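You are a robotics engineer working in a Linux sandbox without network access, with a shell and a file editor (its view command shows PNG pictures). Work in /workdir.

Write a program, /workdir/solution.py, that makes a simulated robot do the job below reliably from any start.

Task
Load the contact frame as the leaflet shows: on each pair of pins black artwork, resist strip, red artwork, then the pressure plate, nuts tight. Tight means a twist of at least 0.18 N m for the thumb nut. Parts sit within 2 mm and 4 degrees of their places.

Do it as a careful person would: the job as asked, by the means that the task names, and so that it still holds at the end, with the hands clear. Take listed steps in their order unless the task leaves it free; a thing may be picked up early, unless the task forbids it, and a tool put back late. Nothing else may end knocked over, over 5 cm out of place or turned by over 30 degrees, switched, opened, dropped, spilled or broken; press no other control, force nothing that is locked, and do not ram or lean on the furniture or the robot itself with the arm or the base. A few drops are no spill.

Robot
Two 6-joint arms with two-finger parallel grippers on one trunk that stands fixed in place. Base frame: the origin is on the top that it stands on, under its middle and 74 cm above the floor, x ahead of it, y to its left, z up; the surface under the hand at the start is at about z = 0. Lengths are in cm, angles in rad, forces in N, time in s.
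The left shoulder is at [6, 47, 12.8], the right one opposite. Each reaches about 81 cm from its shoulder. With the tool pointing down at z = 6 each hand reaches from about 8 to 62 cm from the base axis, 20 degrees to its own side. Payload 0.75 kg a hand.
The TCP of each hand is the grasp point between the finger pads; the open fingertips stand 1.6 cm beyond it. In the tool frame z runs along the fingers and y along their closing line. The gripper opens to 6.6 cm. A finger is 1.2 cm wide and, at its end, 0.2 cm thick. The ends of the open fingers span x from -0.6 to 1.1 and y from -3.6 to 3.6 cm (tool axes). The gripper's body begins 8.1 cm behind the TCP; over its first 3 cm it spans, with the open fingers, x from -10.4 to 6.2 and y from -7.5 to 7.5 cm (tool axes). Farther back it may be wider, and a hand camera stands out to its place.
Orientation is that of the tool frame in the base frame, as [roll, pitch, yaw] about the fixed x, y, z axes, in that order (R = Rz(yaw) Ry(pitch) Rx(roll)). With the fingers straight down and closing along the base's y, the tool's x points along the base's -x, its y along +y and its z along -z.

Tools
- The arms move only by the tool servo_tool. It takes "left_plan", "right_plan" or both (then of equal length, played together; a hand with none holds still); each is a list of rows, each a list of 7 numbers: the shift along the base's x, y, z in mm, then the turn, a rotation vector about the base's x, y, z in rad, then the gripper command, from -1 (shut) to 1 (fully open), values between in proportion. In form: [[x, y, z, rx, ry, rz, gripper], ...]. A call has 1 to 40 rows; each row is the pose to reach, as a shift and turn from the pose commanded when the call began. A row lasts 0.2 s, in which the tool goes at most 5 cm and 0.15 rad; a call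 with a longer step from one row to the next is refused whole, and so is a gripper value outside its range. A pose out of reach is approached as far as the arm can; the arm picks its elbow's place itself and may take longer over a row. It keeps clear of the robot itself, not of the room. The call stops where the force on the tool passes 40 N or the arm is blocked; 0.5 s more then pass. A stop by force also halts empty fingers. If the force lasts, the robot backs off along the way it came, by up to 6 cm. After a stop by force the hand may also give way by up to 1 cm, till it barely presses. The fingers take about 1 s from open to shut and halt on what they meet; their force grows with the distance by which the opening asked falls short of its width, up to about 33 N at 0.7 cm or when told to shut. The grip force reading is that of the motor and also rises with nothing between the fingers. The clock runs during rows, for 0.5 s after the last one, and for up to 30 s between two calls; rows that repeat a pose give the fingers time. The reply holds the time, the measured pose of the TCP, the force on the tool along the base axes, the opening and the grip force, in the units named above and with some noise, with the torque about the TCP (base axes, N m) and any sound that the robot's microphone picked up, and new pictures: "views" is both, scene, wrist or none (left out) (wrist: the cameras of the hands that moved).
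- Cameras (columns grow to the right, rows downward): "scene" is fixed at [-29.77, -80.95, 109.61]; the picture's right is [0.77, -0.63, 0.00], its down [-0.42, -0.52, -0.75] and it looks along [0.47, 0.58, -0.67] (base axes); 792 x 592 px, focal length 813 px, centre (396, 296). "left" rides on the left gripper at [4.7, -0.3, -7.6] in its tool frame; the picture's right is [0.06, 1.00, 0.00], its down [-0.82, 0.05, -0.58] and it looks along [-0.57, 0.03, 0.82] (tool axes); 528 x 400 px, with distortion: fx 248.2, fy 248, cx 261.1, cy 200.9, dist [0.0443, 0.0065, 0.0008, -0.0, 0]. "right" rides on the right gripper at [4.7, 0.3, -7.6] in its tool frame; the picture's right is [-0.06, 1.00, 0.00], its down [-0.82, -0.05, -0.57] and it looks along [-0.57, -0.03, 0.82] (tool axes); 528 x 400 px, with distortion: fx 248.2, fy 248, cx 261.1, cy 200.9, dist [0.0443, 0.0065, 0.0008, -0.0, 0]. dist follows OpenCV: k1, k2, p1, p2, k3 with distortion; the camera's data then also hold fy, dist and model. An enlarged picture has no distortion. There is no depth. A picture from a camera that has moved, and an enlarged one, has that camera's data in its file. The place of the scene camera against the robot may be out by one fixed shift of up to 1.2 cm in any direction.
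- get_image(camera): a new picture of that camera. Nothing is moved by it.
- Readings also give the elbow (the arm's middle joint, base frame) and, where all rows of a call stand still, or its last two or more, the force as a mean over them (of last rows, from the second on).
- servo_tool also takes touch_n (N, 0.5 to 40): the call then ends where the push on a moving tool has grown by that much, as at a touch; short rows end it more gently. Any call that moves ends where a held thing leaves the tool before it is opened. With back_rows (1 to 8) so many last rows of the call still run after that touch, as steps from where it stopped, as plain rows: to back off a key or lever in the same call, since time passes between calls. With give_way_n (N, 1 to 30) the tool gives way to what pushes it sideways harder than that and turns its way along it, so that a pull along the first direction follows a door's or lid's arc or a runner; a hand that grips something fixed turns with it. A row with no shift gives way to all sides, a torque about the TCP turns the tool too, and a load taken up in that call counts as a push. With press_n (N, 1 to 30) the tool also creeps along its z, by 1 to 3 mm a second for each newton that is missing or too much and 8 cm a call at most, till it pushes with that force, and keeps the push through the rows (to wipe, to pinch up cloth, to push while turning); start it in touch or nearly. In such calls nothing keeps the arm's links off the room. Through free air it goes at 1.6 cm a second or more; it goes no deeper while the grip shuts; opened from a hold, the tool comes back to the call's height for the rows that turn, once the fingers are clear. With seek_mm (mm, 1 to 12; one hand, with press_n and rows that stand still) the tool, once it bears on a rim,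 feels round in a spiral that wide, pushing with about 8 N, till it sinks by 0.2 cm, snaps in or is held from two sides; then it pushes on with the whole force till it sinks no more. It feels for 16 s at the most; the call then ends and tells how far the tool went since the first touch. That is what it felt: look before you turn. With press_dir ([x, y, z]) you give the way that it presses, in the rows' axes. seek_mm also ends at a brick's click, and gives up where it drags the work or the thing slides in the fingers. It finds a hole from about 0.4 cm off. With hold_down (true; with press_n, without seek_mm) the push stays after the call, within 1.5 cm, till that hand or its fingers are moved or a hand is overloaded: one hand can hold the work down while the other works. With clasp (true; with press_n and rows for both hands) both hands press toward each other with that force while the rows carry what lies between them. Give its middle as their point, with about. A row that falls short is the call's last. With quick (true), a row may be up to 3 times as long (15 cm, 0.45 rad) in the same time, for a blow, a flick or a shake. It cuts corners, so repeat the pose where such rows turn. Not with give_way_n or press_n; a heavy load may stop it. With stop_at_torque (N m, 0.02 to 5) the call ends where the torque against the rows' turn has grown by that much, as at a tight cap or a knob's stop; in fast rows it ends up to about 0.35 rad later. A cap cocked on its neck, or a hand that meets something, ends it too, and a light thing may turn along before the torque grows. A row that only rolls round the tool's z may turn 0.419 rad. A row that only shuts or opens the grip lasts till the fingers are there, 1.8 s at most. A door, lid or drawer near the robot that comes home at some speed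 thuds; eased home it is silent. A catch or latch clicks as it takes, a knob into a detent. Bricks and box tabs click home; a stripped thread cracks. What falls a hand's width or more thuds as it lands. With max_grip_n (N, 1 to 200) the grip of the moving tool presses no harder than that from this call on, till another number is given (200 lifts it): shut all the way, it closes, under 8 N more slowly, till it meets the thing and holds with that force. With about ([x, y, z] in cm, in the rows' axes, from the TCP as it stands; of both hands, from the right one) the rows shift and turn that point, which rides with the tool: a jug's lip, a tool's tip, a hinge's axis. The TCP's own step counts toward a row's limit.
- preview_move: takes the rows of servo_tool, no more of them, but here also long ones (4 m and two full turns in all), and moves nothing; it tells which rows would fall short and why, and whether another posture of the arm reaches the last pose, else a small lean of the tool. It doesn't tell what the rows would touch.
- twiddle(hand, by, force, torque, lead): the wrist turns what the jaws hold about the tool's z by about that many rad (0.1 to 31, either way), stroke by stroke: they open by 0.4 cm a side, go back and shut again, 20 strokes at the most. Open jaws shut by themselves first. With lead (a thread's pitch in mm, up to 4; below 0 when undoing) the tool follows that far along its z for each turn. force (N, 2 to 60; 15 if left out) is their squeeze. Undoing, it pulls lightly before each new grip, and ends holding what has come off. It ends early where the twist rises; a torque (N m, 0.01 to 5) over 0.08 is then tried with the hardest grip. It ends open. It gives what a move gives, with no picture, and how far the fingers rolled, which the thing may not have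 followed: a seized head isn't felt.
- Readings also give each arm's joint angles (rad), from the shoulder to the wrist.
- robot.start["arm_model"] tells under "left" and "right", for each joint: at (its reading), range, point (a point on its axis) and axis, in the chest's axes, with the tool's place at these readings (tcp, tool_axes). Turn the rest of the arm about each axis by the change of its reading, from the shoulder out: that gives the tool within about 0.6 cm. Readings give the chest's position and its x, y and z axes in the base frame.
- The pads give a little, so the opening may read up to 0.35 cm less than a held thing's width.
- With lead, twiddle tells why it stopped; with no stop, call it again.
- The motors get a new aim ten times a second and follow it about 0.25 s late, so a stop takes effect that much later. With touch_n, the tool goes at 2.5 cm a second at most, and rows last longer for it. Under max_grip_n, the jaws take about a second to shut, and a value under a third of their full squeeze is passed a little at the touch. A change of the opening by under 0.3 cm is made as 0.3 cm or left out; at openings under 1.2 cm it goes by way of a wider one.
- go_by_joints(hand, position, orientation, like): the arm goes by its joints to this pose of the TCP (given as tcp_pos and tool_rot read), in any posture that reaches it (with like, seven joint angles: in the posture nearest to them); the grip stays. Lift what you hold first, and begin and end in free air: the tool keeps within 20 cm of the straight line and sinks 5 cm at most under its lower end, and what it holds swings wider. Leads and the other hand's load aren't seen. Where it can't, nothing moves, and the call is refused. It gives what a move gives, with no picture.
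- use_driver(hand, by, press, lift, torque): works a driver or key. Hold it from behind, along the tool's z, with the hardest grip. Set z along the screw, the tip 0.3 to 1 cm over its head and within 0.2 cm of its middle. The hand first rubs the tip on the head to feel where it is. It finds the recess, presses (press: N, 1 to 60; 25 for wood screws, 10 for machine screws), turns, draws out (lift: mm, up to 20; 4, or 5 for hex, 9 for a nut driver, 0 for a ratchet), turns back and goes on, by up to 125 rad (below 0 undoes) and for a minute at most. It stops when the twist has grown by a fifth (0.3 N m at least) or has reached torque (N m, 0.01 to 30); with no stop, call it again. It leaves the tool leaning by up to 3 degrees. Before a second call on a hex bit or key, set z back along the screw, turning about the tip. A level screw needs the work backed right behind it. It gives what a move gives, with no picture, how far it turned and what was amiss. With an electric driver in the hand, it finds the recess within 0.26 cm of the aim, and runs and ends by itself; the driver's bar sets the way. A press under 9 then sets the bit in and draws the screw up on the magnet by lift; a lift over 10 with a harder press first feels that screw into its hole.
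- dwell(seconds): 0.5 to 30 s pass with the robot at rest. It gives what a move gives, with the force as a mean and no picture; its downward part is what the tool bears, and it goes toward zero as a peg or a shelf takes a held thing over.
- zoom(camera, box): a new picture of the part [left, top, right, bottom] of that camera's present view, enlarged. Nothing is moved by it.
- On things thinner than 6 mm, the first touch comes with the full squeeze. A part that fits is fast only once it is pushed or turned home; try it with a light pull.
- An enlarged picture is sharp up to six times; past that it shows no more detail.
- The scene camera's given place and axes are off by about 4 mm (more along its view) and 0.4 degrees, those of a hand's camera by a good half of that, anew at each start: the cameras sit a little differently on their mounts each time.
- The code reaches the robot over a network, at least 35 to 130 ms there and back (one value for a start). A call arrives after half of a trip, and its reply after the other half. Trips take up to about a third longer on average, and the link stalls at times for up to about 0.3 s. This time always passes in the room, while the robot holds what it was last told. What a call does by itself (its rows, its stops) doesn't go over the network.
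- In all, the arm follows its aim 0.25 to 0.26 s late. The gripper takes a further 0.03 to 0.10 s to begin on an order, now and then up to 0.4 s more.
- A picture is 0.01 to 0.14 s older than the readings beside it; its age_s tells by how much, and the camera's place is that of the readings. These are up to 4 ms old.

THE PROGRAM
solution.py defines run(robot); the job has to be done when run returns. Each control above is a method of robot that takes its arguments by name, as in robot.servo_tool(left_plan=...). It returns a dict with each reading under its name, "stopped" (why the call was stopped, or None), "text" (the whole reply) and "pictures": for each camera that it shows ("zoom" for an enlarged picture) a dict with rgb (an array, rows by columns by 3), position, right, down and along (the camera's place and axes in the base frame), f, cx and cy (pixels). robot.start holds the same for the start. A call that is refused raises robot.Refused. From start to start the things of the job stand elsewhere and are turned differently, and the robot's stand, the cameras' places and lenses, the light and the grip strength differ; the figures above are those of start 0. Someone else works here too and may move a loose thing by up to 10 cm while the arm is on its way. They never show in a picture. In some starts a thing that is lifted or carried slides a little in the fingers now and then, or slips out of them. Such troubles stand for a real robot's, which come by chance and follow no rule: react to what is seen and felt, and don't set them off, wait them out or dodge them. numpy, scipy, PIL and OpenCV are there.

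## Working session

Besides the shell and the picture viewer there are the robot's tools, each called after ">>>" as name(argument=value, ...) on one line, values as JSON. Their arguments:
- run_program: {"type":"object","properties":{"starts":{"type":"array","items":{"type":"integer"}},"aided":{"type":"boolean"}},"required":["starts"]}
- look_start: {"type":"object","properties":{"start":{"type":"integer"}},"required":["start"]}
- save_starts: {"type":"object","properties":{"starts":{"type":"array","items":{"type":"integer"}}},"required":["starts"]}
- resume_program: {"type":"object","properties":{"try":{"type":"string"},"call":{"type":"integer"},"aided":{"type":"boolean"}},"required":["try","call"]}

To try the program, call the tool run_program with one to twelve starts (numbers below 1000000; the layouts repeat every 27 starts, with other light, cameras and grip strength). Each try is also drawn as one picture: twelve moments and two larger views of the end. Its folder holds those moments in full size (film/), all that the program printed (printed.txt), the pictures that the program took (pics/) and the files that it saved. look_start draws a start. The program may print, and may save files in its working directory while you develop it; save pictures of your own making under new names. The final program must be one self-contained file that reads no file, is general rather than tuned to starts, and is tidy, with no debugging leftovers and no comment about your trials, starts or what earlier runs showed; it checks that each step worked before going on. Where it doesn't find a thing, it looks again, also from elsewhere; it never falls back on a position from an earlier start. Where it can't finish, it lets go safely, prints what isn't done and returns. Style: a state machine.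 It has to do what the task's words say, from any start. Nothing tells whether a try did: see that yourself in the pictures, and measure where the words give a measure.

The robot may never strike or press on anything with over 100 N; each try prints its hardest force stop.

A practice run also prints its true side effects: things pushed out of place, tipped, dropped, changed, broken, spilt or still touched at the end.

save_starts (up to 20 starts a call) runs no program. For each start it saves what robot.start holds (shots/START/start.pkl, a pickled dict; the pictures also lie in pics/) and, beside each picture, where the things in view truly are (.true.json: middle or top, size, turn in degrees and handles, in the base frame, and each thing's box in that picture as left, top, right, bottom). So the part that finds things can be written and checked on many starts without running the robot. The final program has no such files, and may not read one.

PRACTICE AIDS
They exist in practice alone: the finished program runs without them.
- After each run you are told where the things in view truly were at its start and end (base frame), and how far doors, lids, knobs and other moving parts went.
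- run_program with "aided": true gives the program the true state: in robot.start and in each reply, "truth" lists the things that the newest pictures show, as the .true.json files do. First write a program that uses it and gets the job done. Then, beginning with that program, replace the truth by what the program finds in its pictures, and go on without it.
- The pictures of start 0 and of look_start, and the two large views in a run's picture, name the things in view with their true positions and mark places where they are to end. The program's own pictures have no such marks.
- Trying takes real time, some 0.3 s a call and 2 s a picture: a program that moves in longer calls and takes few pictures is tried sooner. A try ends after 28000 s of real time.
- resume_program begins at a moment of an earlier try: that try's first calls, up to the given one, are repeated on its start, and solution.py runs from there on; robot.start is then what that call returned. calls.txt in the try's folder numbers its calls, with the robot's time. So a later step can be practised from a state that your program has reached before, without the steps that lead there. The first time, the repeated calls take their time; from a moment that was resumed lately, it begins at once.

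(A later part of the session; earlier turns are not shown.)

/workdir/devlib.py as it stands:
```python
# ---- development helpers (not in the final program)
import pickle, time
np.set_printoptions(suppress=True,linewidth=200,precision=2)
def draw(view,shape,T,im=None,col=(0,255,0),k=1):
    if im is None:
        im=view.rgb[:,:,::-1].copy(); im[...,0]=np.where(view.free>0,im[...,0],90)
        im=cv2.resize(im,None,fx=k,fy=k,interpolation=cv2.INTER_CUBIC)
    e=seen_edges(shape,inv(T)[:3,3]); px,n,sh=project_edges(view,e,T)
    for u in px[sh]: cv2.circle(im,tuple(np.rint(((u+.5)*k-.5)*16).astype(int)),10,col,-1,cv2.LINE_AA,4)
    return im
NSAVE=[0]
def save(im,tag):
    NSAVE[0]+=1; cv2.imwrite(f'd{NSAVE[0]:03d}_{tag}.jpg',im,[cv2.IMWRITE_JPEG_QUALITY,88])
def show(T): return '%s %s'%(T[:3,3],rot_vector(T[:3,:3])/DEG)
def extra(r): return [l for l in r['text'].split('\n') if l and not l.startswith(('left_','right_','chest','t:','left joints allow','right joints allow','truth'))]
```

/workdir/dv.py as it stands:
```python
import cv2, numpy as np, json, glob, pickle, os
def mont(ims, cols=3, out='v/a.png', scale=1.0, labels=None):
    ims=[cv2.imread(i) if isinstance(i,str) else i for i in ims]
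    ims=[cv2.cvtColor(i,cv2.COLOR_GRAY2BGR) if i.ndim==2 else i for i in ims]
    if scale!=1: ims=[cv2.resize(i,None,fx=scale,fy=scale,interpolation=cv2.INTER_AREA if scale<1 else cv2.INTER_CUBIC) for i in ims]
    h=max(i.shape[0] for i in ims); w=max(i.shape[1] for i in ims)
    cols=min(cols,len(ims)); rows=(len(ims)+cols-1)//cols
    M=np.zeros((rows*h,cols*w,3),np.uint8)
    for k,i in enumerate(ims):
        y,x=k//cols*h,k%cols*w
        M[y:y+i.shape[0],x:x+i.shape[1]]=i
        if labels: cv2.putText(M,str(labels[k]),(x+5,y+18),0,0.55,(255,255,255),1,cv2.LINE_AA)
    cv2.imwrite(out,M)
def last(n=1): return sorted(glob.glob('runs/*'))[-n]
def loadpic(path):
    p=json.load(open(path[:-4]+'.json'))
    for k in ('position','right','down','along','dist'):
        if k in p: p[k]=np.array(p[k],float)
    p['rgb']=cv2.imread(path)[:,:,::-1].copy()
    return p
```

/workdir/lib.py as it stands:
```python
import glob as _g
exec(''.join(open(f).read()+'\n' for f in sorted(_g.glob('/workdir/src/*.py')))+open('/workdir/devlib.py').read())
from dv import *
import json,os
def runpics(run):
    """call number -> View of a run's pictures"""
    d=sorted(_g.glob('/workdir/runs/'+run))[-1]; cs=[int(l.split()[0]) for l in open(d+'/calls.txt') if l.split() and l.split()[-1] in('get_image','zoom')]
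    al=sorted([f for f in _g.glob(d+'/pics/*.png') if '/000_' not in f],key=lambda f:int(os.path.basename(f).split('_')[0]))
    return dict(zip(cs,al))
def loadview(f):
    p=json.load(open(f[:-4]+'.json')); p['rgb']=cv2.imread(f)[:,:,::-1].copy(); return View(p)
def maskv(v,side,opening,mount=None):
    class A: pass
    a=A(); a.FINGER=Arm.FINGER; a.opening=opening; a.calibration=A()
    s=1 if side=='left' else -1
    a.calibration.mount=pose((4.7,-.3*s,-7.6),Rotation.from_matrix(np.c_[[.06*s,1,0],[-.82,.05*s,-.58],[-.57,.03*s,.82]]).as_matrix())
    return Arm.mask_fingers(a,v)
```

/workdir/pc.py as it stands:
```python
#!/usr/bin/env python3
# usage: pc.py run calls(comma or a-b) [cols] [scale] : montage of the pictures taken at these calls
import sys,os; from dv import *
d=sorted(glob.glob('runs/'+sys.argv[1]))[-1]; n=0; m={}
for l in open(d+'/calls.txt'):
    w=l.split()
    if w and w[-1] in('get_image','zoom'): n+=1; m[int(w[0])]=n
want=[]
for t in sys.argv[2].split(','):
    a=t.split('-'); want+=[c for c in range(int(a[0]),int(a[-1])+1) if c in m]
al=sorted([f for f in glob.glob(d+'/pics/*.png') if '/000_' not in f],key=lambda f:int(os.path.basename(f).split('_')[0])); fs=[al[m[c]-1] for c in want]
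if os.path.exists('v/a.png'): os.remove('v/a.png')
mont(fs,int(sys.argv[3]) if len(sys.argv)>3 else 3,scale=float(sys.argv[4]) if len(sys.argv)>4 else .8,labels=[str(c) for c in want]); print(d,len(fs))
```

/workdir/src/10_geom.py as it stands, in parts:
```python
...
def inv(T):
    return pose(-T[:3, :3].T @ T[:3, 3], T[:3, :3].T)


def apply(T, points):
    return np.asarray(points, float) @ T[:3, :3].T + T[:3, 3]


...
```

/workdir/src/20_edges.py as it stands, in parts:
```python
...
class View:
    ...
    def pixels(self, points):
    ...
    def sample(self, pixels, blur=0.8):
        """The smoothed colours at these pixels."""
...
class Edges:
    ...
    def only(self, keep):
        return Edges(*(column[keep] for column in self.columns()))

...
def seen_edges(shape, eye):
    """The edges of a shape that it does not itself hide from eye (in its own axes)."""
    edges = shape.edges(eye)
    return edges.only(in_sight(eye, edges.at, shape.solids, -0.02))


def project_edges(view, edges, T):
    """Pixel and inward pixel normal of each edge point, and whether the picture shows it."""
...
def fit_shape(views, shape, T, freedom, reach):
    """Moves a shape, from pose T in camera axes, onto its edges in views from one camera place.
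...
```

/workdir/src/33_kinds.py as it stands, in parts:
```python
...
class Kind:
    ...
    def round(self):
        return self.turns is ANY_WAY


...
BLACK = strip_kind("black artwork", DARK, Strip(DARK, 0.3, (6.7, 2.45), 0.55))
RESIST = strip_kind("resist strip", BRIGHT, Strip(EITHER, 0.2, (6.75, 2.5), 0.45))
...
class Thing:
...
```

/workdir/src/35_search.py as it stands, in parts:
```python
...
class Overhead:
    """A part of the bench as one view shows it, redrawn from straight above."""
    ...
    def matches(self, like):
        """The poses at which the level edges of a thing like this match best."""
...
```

```bash
cd /workdir; L=runs/042_start3/log.txt; n=$(grep -n "FIND_PART.*pressure" $L | head -1 | cut -d: -f1); tail -n +$n $L | grep -v "settle\|first_allowed\|things \|fit .*Nut" | cut -c1-250 | head -120
```

```text
[672] FIND_PART t=638 left ('pressure plate', (0, 0, 3.1999999999999997)) 
[672] PICK t=638 left ('pressure plate', (0, 0, 3.1999999999999997)) pressure plate(46.9,15.5,0.00|5)
[677]    fit d121 Plate s0.94 v0.71 d19 [0.02 0.   0.01] [-0.01 -0.45 -0.06]
[680]    fit d122 Plate s0.93 v0.66 d14 [0.04 0.02 0.02] [ 0.01 -0.56  0.06]
[683]    set_fingers (0, 200.0) -> 1.57 tips[47.02 15.62  1.2 ]
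[688]    fit d123 Plate s0.84 v0.40 d11 [-0.07 -0.01  0.07] [-0.01 -1.08 -0.15]
[688] PLACE t=656 left ('pressure plate', (0, 0, 3.1999999999999997)) 
[693]    fit d124 Frame s0.77 v0.34 d23 [-0.07  0.04 -0.15] [ 0.08  0.18 -0.01]
[696]    fit d125 Plate s0.83 v0.40 d11 [-0.01 -0.    0.  ] [ 0.04 -0.2  -0.02]
[696]    fit d126 Frame s0.79 v0.26 d17 [-0.04  0.02 -0.04] [-0.16 -0.06 -0.01]
[698]    dip 0.71 mark[[0.01, 10.09, 4.97], [-0.03, -9.9, 4.67]]
[700]    fit d127 Plate s0.79 v0.40 d11 [-0.    0.02 -0.  ] [ 0.19 -0.01 -0.05]
[704]    set_fingers (2.5999999999999996,) -> 2.58 tips[31.18 17.98  4.26]
[705] CHECK t=675 left ('pressure plate', (0, 0, 3.1999999999999997)) 
[707]    fit d128 Plate s0.80 v0.58 d15 [-0.07  0.17  0.1 ] [-0.12  0.41 -0.  ]
[707] FIND_PART t=676 left ('thumb nut', (0, -10.0, 4.0)) 
[707] PICK t=676 left ('thumb nut', (0, -10.0, 4.0)) thumb nut(15.5,15.5,0.00|-11)
[712]    sight nut at [15.4  15.54  0.02]
[716]    sight nut at [15.4  15.53  0.09]
[719]    set_fingers (0, 20.0) -> 2.49 tips[15.38 15.62  0.28]
[725] PLACE t=690 left ('thumb nut', (0, -10.0, 4.0)) 
[730]    fit d132 Frame s0.81 v0.30 d22 [0.02 0.06 0.1 ] [-0.04  0.13 -0.07]
[734]    fit d134 Frame s0.77 v0.24 d17 [ 0.07 -0.02  0.08] [-0.01 -0.01  0.09]
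[741]    dip 1.14 mark[[-0.02, -10.01, 4.54]]
[742]    set_fingers (3.75,) -> 3.81 tips[31.    8.08  4.96]
[743] CHECK t=706 left ('thumb nut', (0, -10.0, 4.0)) 
[746]    sight nut at [31.06  7.98  4.62]
[746] FIND_PART t=707 left ('thumb nut', (0, 10.0, 4.0)) 
[746] PICK t=707 left ('thumb nut', (0, 10.0, 4.0)) thumb nut(25.3,-15.6,0.00|12)
[752]    sight nut at [ 24.97 -16.1   -0.05]
[756]    sight nut at [ 24.98 -16.13  -0.01]
[758]    set_fingers (0, 20.0) -> 2.44 tips[ 24.76 -16.49   0.37]
[764] PLACE t=724 left ('thumb nut', (0, 10.0, 4.0)) 
[769]    fit d139 Frame s0.74 v0.46 d24 [ 0.02 -0.04 -0.06] [ 0.18  0.42 -0.21]
[773]    fit d141 Frame s0.71 v0.43 d19 [ 0.    0.06 -0.  ] [ 0.08 -0.15 -0.08]
[775]    dip 0.94 mark[[-0.14, 10.15, 4.64]]
[777]    set_fingers (3.75,) -> 3.75 tips[31.44 28.02  4.98]
[778] CHECK t=740 left ('thumb nut', (0, 10.0, 4.0)) 
[781]    sight nut at [31.69 27.95  4.72]
[781] SCREW t=741 left  
[785]    fit d143 Frame s0.70 v0.88 d25 [ 0.02  0.   -0.07] [-0.37  0.27  0.16]
[789]    sight nut at [31.1   7.92  4.65]
[794]    sight nut at [31.09  7.96  4.58]
[796]    set_fingers (0, 200) -> 2.44 tips[31.12  7.75  5.1 ]
[798]    roll (-2.85, 7.0, 0.28) False q6 -2.84 [0.02] open 2.44 [31.06  7.95  5.03]
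[800]    set_fingers (4.0,) -> 4.03 tips[31.68  8.07  5.04]
[805]    sight nut at [31.03  7.94  4.55]
[812]    set_fingers (0, 200) -> 2.44 tips[31.08  7.78  5.05]
[814]    roll (-2.85, 7.0, 0.28) False q6 -2.84 [0.1] open 2.44 [30.96  8.02  4.96]
[816]    set_fingers (4.0,) -> 4.06 tips[31.58  8.17  4.82]
[821]    sight nut at [31.02  7.96  4.48]
[826]    set_fingers (0, 200) -> 2.46 tips[31.03  7.79  4.68]
[828]    roll (-2.85, 7.0, 0.28) False q6 -2.85 [0.07] open 2.44 [30.97  7.99  4.58]
[830]    set_fingers (4.0,) -> 3.95 tips[31.63  8.16  4.45]
[835]    sight nut at [31.    7.96  4.38]
[839]    set_fingers (0, 200) -> 2.46 tips[31.02  7.77  4.71]
[841]    roll (-2.85, 7.0, 0.28) False q6 -2.85 [0.04] open 2.44 [30.98  7.99  4.64]
[843]    set_fingers (4.0,) -> 3.95 tips[31.69  8.21  4.48]
[848]    sight nut at [31.02  7.95  4.29]
[851]    set_fingers (0, 200) -> 2.46 tips[31.01  7.74  4.52]
[853]    roll (-2.85, 7.0, 0.28) False q6 -2.85 [0.08] open 2.46 [30.98  7.97  4.45]
[855]    set_fingers (4.0,) -> 3.95 tips[31.66  8.1   4.28]
[860]    sight nut at [30.97  7.97  4.17]
[862]    set_fingers (0, 200) -> 2.49 tips[31.08  7.7   4.67]
[885]    roll (-2.85, 0.25, 0.28) False q6 -2.85 [ 0.01 -0.01  0.    0.02  0.    0.    0.04  0.07  0.05  0.08  0.07  0.08  0.06  0.05  0.08  0.08  0.    0.03  0.07  0.03  0.02  0.02  0.04] open 2.49 [31.05  7.94  4.58]
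[887]    set_fingers (4.0,) -> 3.98 tips[31.71  8.1   4.58]
[892]    sight nut at [30.94  7.97  4.09]
[893] SCREW t=937 left  
[897]    fit d152 Frame s0.74 v0.88 d25 [ 0.   -0.02 -0.06] [-0.06  0.37 -0.27]
[901]    sight nut at [31.74 27.94  4.69]
[906]    sight nut at [31.71 27.98  4.56]
[907]    set_fingers (0, 200) -> 2.49 tips[31.83 27.81  4.96]
[909]    roll (-2.85, 7.0, 0.28) False q6 -2.84 [0.05] open 2.49 [31.69 28.03  4.87]
[910]    set_fingers (4.0,) -> 3.98 tips[31.93 27.91  4.87]
[915]    sight nut at [31.69 28.02  4.47]
[918]    set_fingers (0, 200) -> 2.44 tips[31.78 27.91  4.86]
[920]    roll (-2.85, 7.0, 0.28) False q6 -2.84 [0.04] open 2.44 [31.4  28.11  4.77]
[922]    set_fingers (4.0,) -> 4.03 tips[31.85 28.22  4.68]
[927]    sight nut at [31.48 28.08  4.41]
[929]    set_fingers (0, 200) -> 2.44 tips[31.62 27.88  4.65]
[931]    roll (-2.85, 7.0, 0.28) False q6 -2.85 [0.08] open 2.44 [31.39 28.11  4.57]
[933]    set_fingers (4.0,) -> 4.03 tips[31.92 28.25  4.58]
[938]    sight nut at [31.39 28.1   4.3 ]
[942]    set_fingers (0, 200) -> 2.46 tips[31.48 27.98  4.58]
[944]    roll (-2.85, 7.0, 0.28) False q6 -2.84 [0.08] open 2.44 [31.19 28.17  4.52]
[946]    set_fingers (4.0,) -> 4.06 tips[31.9  28.41  4.35]
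[951]    sight nut at [31.25 28.14  4.2 ]
[954]    set_fingers (0, 200) -> 2.46 tips[31.39 27.96  4.58]
[977]    roll (-2.85, 0.25, 0.28) False q6 -2.84 [ 0.06  0.   -0.04  0.04  0.05  0.04  0.11  0.09  0.09  0.02  0.09  0.08  0.03  0.03  0.05  0.01  0.06  0.09  0.03  0.04  0.03  0.13  0.12] open 2.44 [31.26 28.14  4.48]
[979]    set_fingers (4.0,) -> 4.06 tips[31.74 28.22  4.44]
[984]    sight nut at [31.26 28.11  4.14]
[986]    set_fingers (0, 200) -> 2.46 tips[31.38 27.94  4.46]
[1009]    roll (-2.85, 0.25, 0.28) False q6 -2.84 [ 0.02  0.07  0.07  0.03  0.09  0.06  0.12  0.06  0.04  0.08  0.06 -0.01  0.04  0.06  0.01  0.08  0.06  0.11  0.1   0.01  0.09  0.03  0.07] open 2.46 [31.25 28.11  4.39]
[1011]    set_fingers (4.0,) -> 3.95 tips[31.89 28.23  4.34]
[1016]    sight nut at [31.27 28.1   4.08]
[1018]    set_fingers (0, 200) -> 2.49 tips[31.4  27.94  4.35]
[1041]    roll (-2.85, 0.25, 0.28) False q6 -2.83 [0.01 0.1  0.09 0.1  0.07 0.02 0.11 0.07 0.04 0.04 0.03 0.05 0.03 0.05 0.06 0.07 0.06 0.12 0.24 0.26 0.08 0.35 0.1 ] open 2.46 [31.54 28.01  4.31]
[1043]    set_fingers (4.0,) -> 3.95 tips[31.88 28.21  4.32]
[1048]    sight nut at [31.21 28.12  4.01]
[1052]    set_fingers (0, 200) -> 2.49 tips[31.35 27.96  4.33]
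[1060] REPLY stopped in row 1 (left hand): the held thing left the tool; the commanded pose is now the measured one ['stopped in row 1 (left hand): the held thing left the tool; the commanded pose is now the measured one']
[1060] RECOVER t=1194 left  
[1060] TROUBLE the left hand stopped: stopped in row 1 (left hand): the held thing left the tool; the commanded pose is now the measured one
[1062]    set_fingers (1.5,) -> 1.51 tips[30.38 27.47  4.31]
[1063] SCREW t=1197 left  
[1067]    fit d162 Frame s0.78 v0.72 d25 [ 0.36  0.51 -0.05] [ 0.14 -0.07 -1.76]
[1071]    sight nut at [32.39 28.42  4.1 ]
[1076]    sight nut at [32.39 28.44  4.02]
[1081]    set_fingers (0, 200) -> 2.49 tips[32.61 28.14  4.39]
[1087] REPLY stopped in row 2 (left hand): the held thing left the tool; the commanded pose is now the measured one ['stopped in row 2 (left hand): the held thing left the tool; the commanded pose is now the measured one']
[1087] RECOVER t=1224 left  
[1087] TROUBLE the left hand stopped: stopped in row 2 (left hand): the held thing left the tool; the commanded pose is now the measured one
[1089]    set_fingers (1.5,) -> 1.51 tips[31.61 27.51  4.33]
[1090] SCREW t=1227 left  
[1094]    fit d165 Frame s0.40 v0.73 d25 [ 0.1   0.28 -0.05] [-0.44 -0.12 -0.21]
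[1094]    sight RAISED the contact frame is not seen at [31.6 18.5  0. ]
[1094] RECOVER t=1232 left  
[1094] TROUBLE the contact frame is not seen at [31.6 18.5  0. ]
[1095] FIND_FRAME t=1234 left  
[1101] SCREW t=1243 left  
```

```bash
cd /workdir; grep -n "stop_at_torque\|twiddle" *.py src_v*/*.py | grep -v "^solution" | cut -c1-260; L=runs/042_start1/log.txt; grep -n -B12 -A32 "held thing left" $L | grep -v "settle\|first_allowed" | cut -c1-200 | head -60
```

```text
e5.py:79:        r=L.call('twiddle',hand='left',by=[6,25,31,31,31][i],force=15,torque=.25,lead=1.0); print('TW',r['stopped'],r['t'],apply(L.tool,FINGERTIP),[l for l in r['text'].split('\n') if not l.startswith(('left_','right_','chest','t:'))]); L.look()
e7.py:91:        r=L.call('twiddle',hand='left',by=[6,25,31,31,31][i],force=15,torque=.25,lead=1.0); print('TW',r['stopped'],r['t'],apply(L.tool,FINGERTIP),L.q[5],extra(r)); L.look()
e9.py:20:        r=L.roll(-2.7,stop_at_torque=.3); print(i,'roll',r['stopped'],'%.2f'%L.q[5],r['left_wrist_torque'][2],r['left_opening'],a,apply(L.tool,P),nut_truth(robot.get_image(camera='scene')))
123-[239]    fit d038 Pin s0.88 v1.00 d15 [-0.01 -0.02  0.06] [ 0.39  0.2  -0.  ]
124-[239] FIND_PART t=236 left ('black artwork', (0, -5.0, 2.4)) 
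125-[239] PICK t=236 left ('black artwork', (0, -5.0, 2.4)) black artwork(32.0,41.1,1.40|-90)
127-[244]    fit d039 Strip s0.83 v1.00 d18 [ 0.03  0.01 -0.15] [-0.5   0.91  0.64]
128-[247]    fit d040 Strip s0.84 v1.00 d11 [-0.05  0.03 -0.04] [ 0.25  0.89 -0.16]
131-[249]    set_fingers (0, 15.0) -> 4.95 tips[32.02 39.09  0.96]
132-[254]    fit d041 Strip s0.89 v0.89 d10 [-0.09 -0.    0.18] [-0.08 -0.16 -0.67]
133-[254] PLACE t=252 left ('black artwork', (0, -5.0, 2.4)) 
135:[256] REPLY stopped in row 3 (left hand): the held thing left the tool; the commanded pose is now the measured one ['stopped in row 3 (left hand): the held thing left the tool; the commanded pose 
136-[256] RECOVER t=254 left ('black artwork', (0, -5.0, 2.4)) 
137:[256] TROUBLE the left hand stopped: stopped in row 3 (left hand): the held thing left the tool; the commanded pose is now the measured one
138-[258]    set_fingers (1.5,) -> 1.49 tips[32.14 39.08  9.  ]
139-[258] FIND_PART t=257 left ('black artwork', (0, -5.0, 2.4)) 
146-[281]    things black artwork(32.3,41.0,1.40|-87)
147-[281] PICK t=286 left ('black artwork', (0, -5.0, 2.4)) black artwork(32.3,41.0,1.40|-87)
149-[285]    fit d042 Strip s0.81 v1.00 d18 [-0.01 -0.02 -0.14] [-0.54  1.2   0.43]
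150-[288]    fit d043 Strip s0.87 v1.00 d11 [-0.04  0.03 -0.06] [-0.03  1.08  0.14]
153-[291]    set_fingers (0, 15.0) -> 4.92 tips[32.47 38.87  0.94]
154-[296]    fit d044 Strip s0.90 v0.91 d10 [-0.13 -0.    0.16] [0.56 1.35 0.29]
155-[296] PLACE t=300 left ('black artwork', (0, -5.0, 2.4)) 
157-[301]    fit d045 Frame s0.92 v0.22 d21 [ 0.02  0.01 -0.02] [ 0.05 -0.07  0.11]
158-[304]    fit d046 Strip s0.93 v0.91 d10 [-0.01 -0.01  0.03] [ 0.17 -0.37 -0.11]
159-[304]    fit d047 Frame s0.93 v0.19 d16 [ 0.02 -0.04  0.02] [-0.02  0.02  0.03]
161-[309]    dip 0.83 mark[[5.56, -4.99, 4.07], [-5.64, -4.99, 4.2]]
162-[311]    fit d048 Strip s0.81 v0.91 d10 [-0.04  0.   -0.05] [-0.5  -0.35  0.02]
163-[314]    set_fingers (6.2,) -> 6.2 tips[28.25 13.72  2.47]
164-[315] CHECK t=319 left ('black artwork', (0, -5.0, 2.4)) 
165-[317]    fit d049 Strip s0.92 v1.00 d14 [-0.06  0.02 -0.18] [ 0.07 -0.67 -0.1 ]
166-[317] FIND_PART t=320 left ('black artwork', (0, 5.0, 2.4)) 
167-[317] PICK t=320 left ('black artwork', (0, 5.0, 2.4)) black artwork(37.7,-5.1,1.40|82)
169-[322]    fit d050 Strip s0.91 v1.00 d18 [-0.02 -0.01 -0.14] [ 1.08 -0.1   0.15]
```

```bash
cd /workdir; L=runs/042_start1/log.txt; n=$(grep -n "FIND_PART.*pressure" $L | head -1 | cut -d: -f1); tail -n +$n $L | grep -v "things \|fit .*Nut" | cut -c1-200 | head -110; grep -c . $L; grep "Strip\|set_fingers (0, 15" $L | sed -n '1,3p' >/dev/null; for d in runs/0*; do grep -l "roll" $d/printed.txt 2>/dev/null; done | head
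```

```text
[505] FIND_PART t=504 left ('pressure plate', (0, 0, 3.1999999999999997)) 
[505] PICK t=504 left ('pressure plate', (0, 0, 3.1999999999999997)) pressure plate(45.7,18.9,0.00|0)
[506]    first_allowed left n5 k0 cost0.5 tips[45.7 18.9  1.3] head-180 lean15
[510]    fit d090 Plate s0.98 v0.70 d19 [0.01 0.01 0.01] [ 0.01 -0.24 -0.06]
[513]    fit d091 Plate s0.93 v0.63 d14 [ 0.03 -0.01  0.03] [ 0.03 -0.5   0.08]
[513]    settle miss 0.10 0.23
[514]    settle miss 0.04 0.02
[515]    set_fingers (0, 200.0) -> 1.55 tips[45.69 18.97  1.16]
[520]    fit d092 Plate s0.87 v0.40 d11 [-0.   -0.    0.15] [-0.07 -0.74  0.05]
[520] PLACE t=521 left ('pressure plate', (0, 0, 3.1999999999999997)) 
[521]    first_allowed left n2 k0 cost0.1 tips[30.5 18.6  4.3] head0 lean14
[525]    fit d093 Frame s0.64 v0.31 d23 [-0.01  0.01 -0.07] [-0.36 -0.11  0.13]
[528]    fit d094 Plate s0.92 v0.40 d11 [-0. -0. -0.] [ 0.04 -0.05  0.01]
[528]    fit d095 Frame s0.85 v0.21 d17 [-0.04  0.   -0.  ] [0.01 0.02 0.09]
[531]    settle miss 0.05 0.02
[532]    dip 0.75 mark[[-0.06, 10.05, 5.17], [-0.07, -9.95, 4.95]]
[533]    dip 0.46 mark[[-0.06, 10.06, 4.92], [-0.07, -9.94, 4.61]]
[535]    fit d096 Plate s0.81 v0.40 d11 [-0.    0.02  0.  ] [-0.09  0.04  0.01]
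[539]    set_fingers (2.5999999999999996,) -> 2.57 tips[30.46 18.67  4.44]
[540] CHECK t=545 left ('pressure plate', (0, 0, 3.1999999999999997)) 
[542]    fit d097 Plate s0.84 v0.58 d15 [-0.04  0.06  0.09] [0.25 0.61 0.04]
[542] FIND_PART t=546 left ('thumb nut', (0, -10.0, 4.0)) 
[542] PICK t=546 left ('thumb nut', (0, -10.0, 4.0)) thumb nut(16.2,-4.2,0.00|-2)
[564]    first_allowed left n62 k21 cost0.8 tips[16.2 -4.2  0.3] head-17 lean15
[568]    sight nut at [16.25 -4.2  -0.08]
[572]    sight nut at [16.25 -4.2  -0.03]
[572]    settle miss 0.05 0.21
[573]    settle miss 0.08 0.07
[574]    set_fingers (0, 20.0) -> 2.48 tips[16.08 -4.14  0.19]
[580] PLACE t=563 left ('thumb nut', (0, -10.0, 4.0)) 
[581]    first_allowed left n23 k0 cost0.0 tips[30.4  8.9  4.9] head-60 lean18
[585]    fit d101 Frame s0.76 v0.45 d24 [ 0.03 -0.02  0.1 ] [-0.08 -0.29 -0.03]
[589]    fit d103 Frame s0.81 v0.26 d19 [ 0.07  0.03 -0.  ] [-0.14  0.08  0.  ]
[590]    settle miss 0.05 0.01
[591]    dip 1.01 mark[[-0.06, -10.0, 5.12]]
[592]    dip 0.52 mark[[-0.07, -9.97, 4.63]]
[594]    set_fingers (3.75,) -> 3.76 tips[30.46  9.02  5.  ]
[595] CHECK t=580 left ('thumb nut', (0, -10.0, 4.0)) 
[598]    sight nut at [30.56  8.65  4.62]
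[598] FIND_PART t=581 left ('thumb nut', (0, 10.0, 4.0)) 
[598] PICK t=581 left ('thumb nut', (0, 10.0, 4.0)) thumb nut(33.7,-15.8,0.00|-6)
[598]    first_allowed left n0 None
[600]    first_allowed right n96 k0 cost0.5 tips[ 32.6 -17.1  21.8] head60 lean10
[605]    first_allowed right n95 k0 cost1.4 tips[ 32.7 -17.7   7.6] head-120 lean28
[610]    first_allowed right n94 k0 cost1.0 tips[ 35.9 -15.7   7.6] head0 lean28
[615]    first_allowed right n93 k0 cost2.0 tips[ 33.8 -14.3   7.8] head-90 lean-8
[625]    first_allowed right n92 k4 cost1.6 tips[ 32.9 -17.1   7.8] head60 lean-8
[630]    first_allowed right n90 k0 cost1.2 tips[ 31.6 -15.9   7.6] head-180 lean28
[635]    first_allowed right n89 k0 cost1.0 tips[ 33.7 -13.6   7.6] head90 lean28
[640]    first_allowed right n68 k0 cost0.0 tips[ 33.7 -15.9   0.4] head54 lean0
[645]    sight nut at [ 33.7  -15.83   0.06]
[649]    sight nut at [ 33.68 -15.8    0.18]
[650]    settle miss 0.08 0.06
[651]    settle miss 0.07 0.00
[652]    set_fingers (0, 20.0) -> 2.51 tips[ 33.61 -15.8    0.14]
[658] PASS_ON t=646 right ('thumb nut', (0, 10.0, 4.0)) 
[658]    first_allowed right n0 None
[658]    first_allowed right n0 None
[658]    first_allowed right n0 None
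[658]    first_allowed right n0 None
[658]    first_allowed right n0 None
[658]    first_allowed right n0 None
[658]    first_allowed right n0 None
[658]    first_allowed right n0 None
[658]    first_allowed right n0 None
[658]    first_allowed right n0 None
[658]    first_allowed right n0 None
[658]    first_allowed right n0 None
[658]    first_allowed right n0 None
[658]    first_allowed right n0 None
[658]    first_allowed right n0 None
[658]    first_allowed right n0 None
[658]    first_allowed right n0 None
[658]    first_allowed right n0 None
[658]    first_allowed right n0 None
[658]    first_allowed right n0 None
[658]    first_allowed right n0 None
[658]    first_allowed right n0 None
[658]    first_allowed right n0 None
[658]    first_allowed right n0 None
[658]    first_allowed right n0 None
[658]    first_allowed right n0 None
[658]    first_allowed right n0 None
[658]    first_allowed right n0 None
[658]    first_allowed right n0 None
[658]    first_allowed right n0 None
[658]    first_allowed right n0 None
[658]    first_allowed right n0 None
[660]    first_allowed right n10 k1 cost1.7 tips[18.4  8.9  0.7] head-60 lean3
[667]    settle miss 0.07 0.03
[673]    settle miss 0.08 0.25
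[674]    set_fingers (3.75,) -> 3.63 tips[18.99  9.17  0.52]
[675] FIND_PART t=694 right ('thumb nut', (0, 10.0, 4.0)) 
[675] PICK t=694 right ('thumb nut', (0, 10.0, 4.0)) thumb nut(18.6,8.7,0.00|-120)
[705]    first_allowed left n62 None
[706]    first_allowed right n30 k0 cost1.0 tips[18.5  8.7  0.3] head-45 lean15
[711]    sight nut at [18.54  8.82  0.35]
[715]    sight nut at [18.62  8.8   0.42]
[716]    settle miss 0.12 0.14
[717]    settle miss 0.04 0.04
[718]    set_fingers (0, 20.0) -> 2.48 tips[18.47  8.87  0.6 ]
[724] PASS_ON t=714 right ('thumb nut', (0, 10.0, 4.0)) 
[724]    first_allowed right n0 None
[724]    first_allowed right n0 None
[724]    first_allowed right n0 None
[724]    first_allowed right n0 None
[724]    first_allowed right n0 None
[724]    first_allowed right n0 None
[726]    first_allowed right n3 k1 cost2.7 tips[18.5 14.9  0.8] head-75 lean18
[733]    settle miss 0.16 0.02
617
runs/021_start18/printed.txt
runs/023_start18/printed.txt
runs/025_start18/printed.txt
runs/026_start18/printed.txt
runs/032_start18/printed.txt
runs/033_start18/printed.txt
runs/035_start18/printed.txt
```

```bash
cd /workdir; grep -l "torque" runs/0[123]*/printed.txt | head -20; for r in 021 023; do echo == $r; grep "roll" runs/${r}_start18/printed.txt | cut -c1-260 | head -24; done; L=runs/042_start1/log.txt; grep -n "red artwork" $L | grep -v things | cut -c1-150
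```

```text
runs/035_start18/printed.txt
== 021
TW None 513.7 [31.23  9.16  4.68] -1.8948459680468943 ['fingers rolled: 6.004', 'strokes: 5']
TW the grip shut on nothing 562.9 [29.87  8.31  3.71] -1.5312145907459431 ['fingers rolled: 0.698', 'strokes: 1', 'stopped: the grip shut on nothing']
TW the jaws are shut, and hold nothing 566.0 [29.84  8.29  3.72] -1.5341084050680824 ['fingers rolled: 0.0', 'strokes: 0', 'stopped: the jaws are shut, and hold nothing']
TW the jaws are shut, and hold nothing 569.2 [29.75  8.29  3.71] -1.5344417364369138 ['fingers rolled: 0.0', 'strokes: 0', 'stopped: the jaws are shut, and hold nothing']
TW the jaws are shut, and hold nothing 572.4 [29.16  7.91  3.87] -1.518299037452365 ['fingers rolled: 0.0', 'strokes: 0', 'stopped: the jaws are shut, and hold nothing']
== 023
0 roll None 2.70 [-0.16, -0.21, -0.08] [-9.4, 11.9, 0.1] 2.53 [30.94  9.22  4.88] []
1 roll None 2.68 [-0.14, -0.04, -0.03] [5.2, -6.6, -2.8] 2.55 [30.97  9.02  5.14] []
2 roll None 2.68 [0.16, 0.18, 0.02] [4.9, -8.3, 1.2] 2.5 [31.    8.98  5.09] []
3 roll None 2.68 [0.16, 0.19, 0.06] [5.4, -6.3, 0.2] 2.46 [31.03  8.92  5.38] []
4 roll stopped in row 10 (left hand): the held thing left the tool; the commanded pose is now the measured one 0.92 [-0.21, -0.11, 0.03] [-2.8, 4.7, -0.7] 0.0 [29.67  8.64  4.64] ['stopped in row 10 (left hand): the held thing left the tool; the commanded pose
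227:[434] FIND_PART t=434 left ('red artwork', (0, -5.0, 2.9)) 
228:[434] PICK t=434 left ('red artwork', (0, -5.0, 2.9)) red artwork(40.1,41.2,1.40|90)
236:[450] PLACE t=451 left ('red artwork', (0, -5.0, 2.9)) 
245:[465] CHECK t=466 left ('red artwork', (0, -5.0, 2.9)) 
247:[467] FIND_PART t=467 left ('red artwork', (0, 5.0, 2.9)) 
248:[467] PICK t=467 left ('red artwork', (0, 5.0, 2.9)) red artwork(45.7,-6.3,1.40|82)
256:[485] PLACE t=485 left ('red artwork', (0, 5.0, 2.9)) 
265:[503] CHECK t=502 left ('red artwork', (0, 5.0, 2.9)) 
```

```bash
cd /workdir; cat e9.py | cut -c1-330; for r in 024 025 026; do echo == $r; cat runs/${r}_start18/printed.txt | cut -c1-220 | tail -22; done
```

```text
def nut_truth(r):
    t=[t for t in r['truth'] if t['name']=='thumb nut' and t['centre'][2]>3]
    return [(x['centre'],x['yaw'],x['tilt']) for x in t]
def run(robot):
    now=robot.start; robot.start=pickle.load(open('/workdir/shots/18/start.pkl','rb'))
    C=Cell(robot); L=C.L; L.read(robot.dwell(seconds=.5)); L.command=L.slack.command(L.q); L.slack.covariance[18:,18:]*=9; DEBUG['on']=False
    L.go(shift(z=10)@L.tool)
    C.frame.shape.filled=[0,1,2,3]
    for i in (4,5,6,7): C.seats[i].part=Part(C.seats[i].kind,np.eye(4))
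    C.seats[10].at=(0,0,2.9); C.seats[10].part=Part(PLATE,np.eye(4)); C.frame.shape.body=Frame.body+[so.placed(shift(*x.at)) for x in C.seats if x.part for so in x.part.shape.solids]+[block((0,0),(4.2,11.8),(2.9,3.7))]
    calibrate(L,C.frame.shape,C.frame.T); DEBUG['on']=True
    NUT.back=.1
    C.best=lambda arm,poses:3
    nut=Part(NUT,shift(16.2,8.3,0))
    C.pick(L,nut); C.best=lambda arm,poses:21; seat=C.seats[11]; seat.at=(0,-10,3.7); seat.entry=1.7; C.place(L,seat,False)
    print('inhand',show(C.inhand))
    nut.T=L.tool@C.inhand; C.held=None; P=np.array((.05,0,1.62)); n=0
    for i in range(16):
        a=apply(L.tool,P)
        r=L.roll(-2.7,stop_at_torque=.3); print(i,'roll',r['stopped'],'%.2f'%L.q[5],r['left_wrist_torque'][2],r['left_opening'],a,apply(L.tool,P),nut_truth(robot.get_image(camera='scene')))
        if r['stopped']: 
            n+=1
            if n>2: break
        nut.T[:2,3]=apply(L.tool,P)[:2]; L.set_fingers(4.0); L.roll(2.7)
        nut.T[:3,:3]=np.eye(3)
        if C.refit(L,nut,True,True,free=(.5,.5,.15,.005,.005,.001)).support<.5: break
        R=hand_axes(yaw_of(L.tool)+np.pi); G=pose(nut.at+(0,0,.35)-R@P,R)
        ok=L.settle(G,(P,),.07,.15); print('   nut',nut.at,'settle',ok,np.array(L.miss(G)),L.set_fingers(0,15))
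== 024
offsets [ 0.33 -0.6   0.16 -0.79 -1.52 -0.68]
mount [-0.22  0.09 -0.17] [-0.09  0.05  0.09]
0 [0.02 0.01 1.59] 0.74 [0.05 0.1  1.58] [[25.4, 14.0, 2.9]]
0.3 [0.3  0.02 1.63] 0.69 [0.41 0.13 1.77] [[25.4, 13.9, 2.9]]
0.5 [0.49 0.02 1.59] 0.68 [0.59 0.   1.59] [[25.4, 14.0, 2.9]]
0.7 [0.68 0.02 1.69] 0.71 [0.72 0.03 1.71] [[25.4, 14.0, 2.9]]
0.9 [0.88 0.   1.59] 0.68 [0.94 0.03 1.66] [[25.4, 14.0, 2.9]]
1.1 [ 1.06 -0.01  1.66] 0.73 [ 0.95 -0.13  1.55] [[25.4, 14.1, 2.9]]
0 [ 0.05 -0.01  1.59] 0.73 [0.06 0.03 1.53] [[25.4, 14.0, 2.9]]
-0.3 [-0.29  0.01  1.66] 0.73 [-0.18 -0.06  1.64] [[25.4, 14.0, 2.9]]
-0.5 [-0.53 -0.13  1.59] 0.0 [-0.7  -0.17  1.49] [[25.5, 14.1, 2.9]]
-0.7 [-0.63 -0.04  1.61] 0.0 [-0.71  0.05  1.62] [[25.4, 14.0, 2.9]]
-0.9 [-0.84  0.03  1.57] 0.0 [-0.71  0.18  1.54] [[25.5, 14.0, 2.9]]
== 025
  see thumb nut [ 0.08 -0.02 -0.04] [-0.02  0.05 -0.  ] 0.21 144
   nut [31.12  8.7   5.21] settle True [0.03 0.05] 0.0
9 roll None -2.67 [0.27, 0.1, -0.04] [6.0, -8.6, 0.9] 0.0 [31.1   8.76  5.64] [31.21  8.83  5.28]
    [([33.9, 10.7, 4.5], 74.0, 180)] 600.0
  see thumb nut [ 0.09 -0.01  0.05] [ 0.04  0.02 -0.  ] 0.18 144
   nut [31.22  8.69  5.26] settle False [0.11 0.22] 0.0
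10 roll None -2.67 [0.25, 0.08, -0.06] [6.1, -9.3, -0.4] 0.0 [31.29  8.74  5.35] [31.37  8.7   4.88]
    [([33.9, 10.7, 4.5], 74.0, 180)] 618.5
  see thumb nut [ 0.05 -0.09 -0.09] [ 0.03  0.04 -0.  ] 0.15 144
   nut [31.27  8.6   5.17] settle True [0.05 0.01] 0.0
11 roll None -2.67 [0.27, 0.1, 0.01] [7.7, -11.7, 0.2] 0.0 [31.28  8.56  5.51] [31.32  8.62  4.79]
    [([34.0, 10.7, 4.5], 74.0, 180)] 634.6
  see thumb nut [ 0.08 -0.11  0.08] [-0.08  0.04  0.  ] 0.16 144
   nut [31.35  8.49  5.25] settle True [0.02 0.05] 0.0
12 roll None -2.67 [0.23, 0.12, -0.06] [6.8, -10.2, -0.4] 0.0 [31.47  8.38  5.92] [31.48  8.4   5.35]
    [([34.2, 10.9, 4.5], 74.0, 180)] 649.1
  see thumb nut [ 0.19  0.13 -0.03] [ 0.05 -0.02  0.  ] 0.19 144
   nut [31.54  8.62  5.21] settle False [0.05 0.08] 0.0
13 roll None -2.67 [0.27, 0.1, 0.0] [6.9, -10.3, -0.5] 0.0 [31.56  8.52  5.35] [31.69  8.58  4.9 ]
    [([34.2, 10.9, 4.5], 74.0, 180)] 668.6
  see thumb nut [ 0.16 -0.1  -0.01] [-0.07 -0.05  0.  ] 0.24 144
   nut [31.7   8.51  5.2 ] settle False [0.1  0.09] 0.0
== 026
roll, no centre        gap [ -5. -32.  37.  11. -36.] dq [ -0.  -8. -30.   3.  44.] dp [-2.3  2.1 13. ]
roll back              gap [ -5. -24.  67.   8. -80.] dq [ -2.  -3.  45.   5. -56.] dp [  1.   -1.5 -12.2]
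roll stop, no centre   gap [ -4. -17.  12.   5. -13.] dq [  1.   7. -51.  -9.  62.] dp [-0.   2.2 12.3]
roll back stop         gap [ -5. -24.  63.  13. -75.] dq [ -3.  -5.  49.  10. -60.] dp [  0.8  -1.6 -12.6]
slow roll, no centre   gap [ -3.  16.  11.   4. -11.] dq [ -7.  43. -54.  13.  63.] dp [ 0.7 -0.2 -3.8]
roll back              gap [  4. -28.  65.  -8. -74.] dq [  3.  -8.  54. -11. -69.] dp [  1.6  -1.1 -12.9]
wait                   gap [ -3. -18.   9.   4.  -6.] dq [ 0. -4.  5.  0. -4.] dp [-0.2  0.3  0.4]
fingers                gap [ -3. -14.   4.   4.  -2.] dq [-0. -1.  0. -2. -0.] dp [0.4 0.4 0.4]
fingers                gap [ -3. -13.   4.   6.  -2.] dq [-0. -0. -0.  1.  2.] dp [-0.3  0.1  0.1]
from -1
centre only            gap [-2. 12. -7.  4.  3.] dq [ 3.  0. -4. -4.  3.] dp [-0.4 -0.5  1.1]
roll after             gap [-3. -0.  4.  4. -3.] dq [  0.  31. -64. -13.  73.] dp [1.9 1.2 5.3]
roll back              gap [ -3. -31.  68.  17. -75.] dq [ -7. -16.  65.  16. -74.] dp [  0.7  -0.3 -12.6]
roll, no centre        gap [ 1. 12. -5.  5.  2.] dq [  7.  46. -81. -13.  83.] dp [ 0.5 -2.1  3.4]
roll back              gap [ -5. -35.  76.  18. -81.] dq [ -6. -16.  66.  17. -79.] dp [  0.7  -1.5 -13.2]
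roll stop, no centre   gap [ -2. -17.  -4.   1.   1.] dq [  4.  19. -78. -18.  82.] dp [ 0.9  1.  15.2]
roll back stop         gap [ -6. -36.  75.  19. -81.] dq [ -6. -13.  58.  21. -72.] dp [  0.6  -2.6 -11.8]
slow roll, no centre   gap [ -3. -21.  -1.   4.   2.] dq [ -9.  14. -77.  14.  91.] dp [-0.2  2.9 16.8]
roll back              gap [  6. -35.  76.  -9. -89.] dq [  5. -23.  77. -12. -89.] dp [  1.1  -1.5 -12.8]
wait                   gap [ -4. -10. -11.   4.  10.] dq [-1. -2. -6. -0.  4.] dp [ 0.4 -0.1  2.6]
fingers                gap [-3. -8. -5.  4.  6.] dq [-1. -1. -0.  0. -0.] dp [0.5 0.2 0.3]
fingers                gap [-2. -8. -5.  3.  6.] dq [-0. -1.  1.  2. -0.] dp [-0.4 -0.   0.3]
```

```bash
cd /workdir; cat > t7.py <<'E'
from lib import *
import sys
def col(view,shape,T):
    edges = seen_edges(shape, inv(T)[:3, 3]); edges = edges.only((edges.tone == edges.tone[0]).all(1))
    px=view.pixels(apply(T, edges.at + 0.45 * edges.inward)); s=view.sample(px[None])[0, project_edges(view, edges, T)[2]]
    p=np.percentile(view.rgb[::4, ::4, 0], 90)
    return 'r25 %.2f r50 %.2f g/r %.2f b/g %.2f'%(np.percentile(s[:,0],25)/p,np.median(s[:,0])/p,np.median(s[:,1]/s[:,0]),np.median(s[:,2]/s[:,1]))
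for run,rng,kind,mid,half in [('042_start1',(259,282),BLACK,(32,41),11),('041_start1',(259,311),BLACK,(32,41),11),('042_start3',(58,90),RESIST,(31,19),35),('042_start3',(309,315),RESIST,(31,19),35),('042_start3',(352,358),RESIST,(31,19),35)]:
  P=runpics(run)
  for c in [c for c in P if rng[0]<=c<=rng[1] and 'left' in P[c]]:
    v=maskv(loadview(P[c]),'left',6.6 if run!='041_start1' else 1.5); C=v.read_pose
    O=Overhead(v,C,mid,half); like=Thing(kind,np.eye(4))
    for T in O.matches(like):
        f=fit_shape([v],like.shape,inv(C)@T,kind.play,.6)
        if f.support>.65 and f.shown>.6: print(run,c,kind.name,'%s s%.2f v%.2f sp%.2f %s'%((C@f.T)[:3,3].round(1),f.support,f.shown,f.spread,col(v,like.shape,f.T)))
E
python3 t7.py;  python3 pc.py 042_start1 259-282
```

```text
042_start1 271 black artwork [32.3 42.7  0.2] s0.99 v0.75 sp0.04 r25 0.37 r50 0.37 g/r 0.18 b/g 0.62
042_start1 271 black artwork [32.7 40.3 -0.5] s0.70 v0.82 sp0.04 r25 0.37 r50 0.37 g/r 0.18 b/g 0.60
042_start1 271 black artwork [32.3 45.3  0.2] s0.75 v0.61 sp0.15 r25 0.37 r50 0.38 g/r 0.18 b/g 0.61
042_start1 281 black artwork [33.5 44.5  1. ] s0.87 v1.00 sp0.03 r25 0.29 r50 0.37 g/r 0.19 b/g 0.42
042_start1 281 black artwork [33.7 46.8  1.7] s0.70 v1.00 sp0.03 r25 0.29 r50 0.40 g/r 0.22 b/g 0.40
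042_start1 281 black artwork [33.9 42.6  1.5] s0.70 v1.00 sp0.03 r25 0.33 r50 0.39 g/r 0.22 b/g 0.39
041_start1 268 black artwork [32.  43.6  1.2] s0.98 v0.65 sp0.11 r25 0.31 r50 0.38 g/r 0.19 b/g 0.55
041_start1 306 black artwork [32.8 43.9  1.4] s0.72 v0.77 sp0.04 r25 0.54 r50 0.69 g/r 0.28 b/g 0.39
041_start1 306 black artwork [32.8 40.7  1.2] s0.73 v0.65 sp0.05 r25 0.52 r50 0.65 g/r 0.27 b/g 0.40
041_start1 311 black artwork [32.2 43.3  1.2] s0.98 v0.89 sp0.03 r25 0.31 r50 0.36 g/r 0.18 b/g 0.53
041_start1 311 black artwork [32.  45.8  0.9] s0.78 v0.67 sp0.14 r25 0.30 r50 0.36 g/r 0.18 b/g 0.54
042_start3 61 resist strip [48.9 44.2  1.9] s0.99 v0.83 sp0.02 r25 0.81 r50 1.00 g/r 0.68 b/g 0.54
042_start3 61 resist strip [32.3 44.5  0.1] s0.97 v1.00 sp0.02 r25 0.27 r50 0.29 g/r 0.13 b/g 0.39
042_start3 61 resist strip [40.7 44.7  0.7] s0.94 v1.00 sp0.02 r25 0.92 r50 0.98 g/r 0.08 b/g 1.35
042_start3 61 resist strip [32.6 28.8  0.1] s0.67 v0.98 sp0.03 r25 1.00 r50 1.01 g/r 0.64 b/g 0.45
042_start3 61 resist strip [32.  47.5 -0.1] s0.75 v1.00 sp0.03 r25 0.28 r50 0.39 g/r 0.30 b/g 0.32
042_start3 61 resist strip [32.7  9.4 -0.5] s0.67 v0.89 sp0.04 r25 1.01 r50 1.01 g/r 0.71 b/g 0.48
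042_start3 68 resist strip [31.9 14.5  2.2] s0.71 v1.00 sp0.03 r25 0.92 r50 0.99 g/r 0.67 b/g 0.47
042_start3 68 resist strip [32.5 24.6 -0.1] s0.80 v1.00 sp0.03 r25 1.00 r50 1.01 g/r 0.77 b/g 0.52
042_start3 68 resist strip [33.2 -6.4  0.8] s1.00 v0.62 sp0.13 r25 0.98 r50 0.99 g/r 0.77 b/g 0.60
042_start3 68 resist strip [33.5 45.   0.1] s0.86 v0.70 sp0.03 r25 0.26 r50 0.36 g/r 0.18 b/g 0.52
042_start3 68 resist strip [30.7  9.4 -0.6] s0.78 v0.76 sp0.07 r25 0.99 r50 0.99 g/r 0.71 b/g 0.47
042_start3 68 resist strip [30.6 29.   0.2] s0.71 v0.84 sp0.05 r25 1.00 r50 1.00 g/r 0.63 b/g 0.44
042_start3 72 resist strip [32.6 -7.   0.9] s0.95 v0.88 sp0.02 r25 0.98 r50 1.00 g/r 0.77 b/g 0.60
042_start3 72 resist strip [49.  -6.1  1.1] s0.93 v1.00 sp0.02 r25 0.97 r50 0.99 g/r 0.12 b/g 1.48
042_start3 72 resist strip [40.8 -7.1  0.4] s0.89 v0.81 sp0.03 r25 0.25 r50 0.28 g/r 0.14 b/g 0.67
042_start3 72 resist strip [40.9 -8.5  1. ] s0.87 v0.75 sp0.04 r25 0.25 r50 0.27 g/r 0.12 b/g 0.79
042_start3 72 resist strip [49.4 -8.3  0.6] s0.80 v1.00 sp0.02 r25 0.95 r50 0.98 g/r 0.17 b/g 1.13
042_start3 72 resist strip [44.6 -8.6 -0.2] s0.68 v0.95 sp0.03 r25 0.40 r50 0.69 g/r 0.39 b/g 0.33
042_start3 72 resist strip [37.7 -6.5  1.5] s0.72 v0.88 sp0.02 r25 0.46 r50 0.67 g/r 0.32 b/g 0.35
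042_start3 72 resist strip [58.8  2.3 -0.3] s0.66 v0.99 sp0.03 r25 0.90 r50 0.99 g/r 0.54 b/g 0.44
042_start3 76 resist strip [49.3 45.   1.6] s1.00 v1.00 sp0.03 r25 1.00 r50 1.00 g/r 0.68 b/g 0.53
042_start3 76 resist strip [41.3 44.8  0.9] s0.90 v1.00 sp0.03 r25 0.96 r50 0.99 g/r 0.23 b/g 0.94
042_start3 76 resist strip [33.1 44.3  0.4] s0.93 v0.63 sp0.11 r25 0.35 r50 0.54 g/r 0.24 b/g 0.41
042_start3 76 resist strip [41.1 46.4  0.4] s0.73 v0.91 sp0.03 r25 0.97 r50 0.99 g/r 0.29 b/g 0.78
042_start3 76 resist strip [44.3 44.7  1.3] s0.65 v1.00 sp0.04 r25 0.76 r50 0.82 g/r 0.32 b/g 0.30
042_start3 76 resist strip [41.2 43.1  0.2] s0.74 v0.89 sp0.04 r25 0.98 r50 0.99 g/r 0.25 b/g 0.78
042_start3 80 resist strip [33.  -7.2  1.8] s1.00 v1.00 sp0.02 r25 1.01 r50 1.01 g/r 0.68 b/g 0.54
042_start3 80 resist strip [41.4 -6.8  1.4] s0.98 v0.93 sp0.03 r25 0.35 r50 0.36 g/r 0.17 b/g 0.35
042_start3 80 resist strip [42.3 -9.   0.3] s0.82 v0.90 sp0.03 r25 0.35 r50 0.39 g/r 0.21 b/g 0.33
042_start3 80 resist strip [ 43.4 -13.2   0.8] s0.74 v1.00 sp0.03 r25 0.82 r50 0.90 g/r 0.39 b/g 0.27
042_start3 80 resist strip [ 45.8 -12.1   2.1] s0.72 v0.97 sp0.03 r25 0.53 r50 0.90 g/r 0.41 b/g 0.44
042_start3 80 resist strip [38.6 -8.7  1.3] s0.74 v1.00 sp0.02 r25 0.54 r50 0.86 g/r 0.41 b/g 0.29
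042_start3 84 resist strip [49.  45.4  1.8] s0.99 v1.00 sp0.03 r25 1.00 r50 1.01 g/r 0.66 b/g 0.53
042_start3 84 resist strip [41.3 45.1  1.2] s0.92 v1.00 sp0.03 r25 0.94 r50 0.98 g/r 0.10 b/g 0.98
042_start3 84 resist strip [33.2 44.7  1. ] s0.84 v1.00 sp0.04 r25 0.43 r50 0.66 g/r 0.29 b/g 0.36
042_start3 84 resist strip [31.3 24.6 -0.4] s0.85 v0.67 sp0.14 r25 0.73 r50 0.89 g/r 0.61 b/g 0.54
042_start3 84 resist strip [30.5 29.9  0.6] s0.81 v0.66 sp0.13 r25 0.98 r50 0.99 g/r 0.71 b/g 0.47
042_start3 84 resist strip [41.5 46.8  0.7] s0.68 v1.00 sp0.04 r25 0.80 r50 0.98 g/r 0.16 b/g 0.78
042_start3 89 resist strip [30.3 27.6  1.7] s0.82 v0.69 sp0.04 r25 1.00 r50 1.00 g/r 0.59 b/g 0.42
042_start3 89 resist strip [32.5 27.5  1.8] s0.67 v0.60 sp0.06 r25 1.00 r50 1.00 g/r 0.63 b/g 0.44
042_start3 314 resist strip [32.5 13.4  0.6] s0.80 v1.00 sp0.03 r25 0.48 r50 0.69 g/r 0.30 b/g 0.37
042_start3 314 resist strip [49.6 -6.7  1.7] s0.83 v0.76 sp0.02 r25 0.81 r50 1.00 g/r 0.11 b/g 1.70
042_start3 314 resist strip [33.2  8.5  1. ] s0.66 v1.00 sp0.04 r25 1.00 r50 1.01 g/r 0.62 b/g 0.44
042_start3 314 resist strip [30.6  8.4 -0.2] s0.66 v1.00 sp0.05 r25 1.00 r50 1.01 g/r 0.65 b/g 0.45
042_start3 314 resist strip [30.4 13.4  0.7] s0.73 v0.98 sp0.03 r25 0.62 r50 0.75 g/r 0.33 b/g 0.41
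042_start3 314 resist strip [31.3 18.   3.1] s0.68 v0.84 sp0.04 r25 0.99 r50 1.00 g/r 0.65 b/g 0.45
042_start3 357 resist strip [32.4 14.2  0.3] s0.84 v1.00 sp0.03 r25 0.41 r50 0.64 g/r 0.27 b/g 0.33
042_start3 357 resist strip [49.  44.4  2.2] s0.99 v0.96 sp0.03 r25 0.98 r50 1.01 g/r 0.69 b/g 0.56
042_start3 357 resist strip [31.8 24.2  1.8] s0.93 v0.89 sp0.03 r25 0.42 r50 0.60 g/r 0.29 b/g 0.29
042_start3 357 resist strip [30.6 14.2  0. ] s0.81 v1.00 sp0.04 r25 0.45 r50 0.64 g/r 0.31 b/g 0.39
042_start3 357 resist strip [33.3 -6.6  0.9] s1.00 v0.63 sp0.04 r25 0.99 r50 1.00 g/r 0.78 b/g 0.61
042_start3 357 resist strip [33.7  9.3 -1.3] s0.68 v1.00 sp0.05 r25 1.00 r50 1.01 g/r 0.71 b/g 0.47
042_start3 357 resist strip [33.  19.   2.4] s0.66 v1.00 sp0.04 r25 1.00 r50 1.01 g/r 0.64 b/g 0.44
042_start3 357 resist strip [34.4 14.2  0.1] s0.77 v1.00 sp0.03 r25 0.47 r50 0.68 g/r 0.31 b/g 0.38
runs/042_start1 5
```

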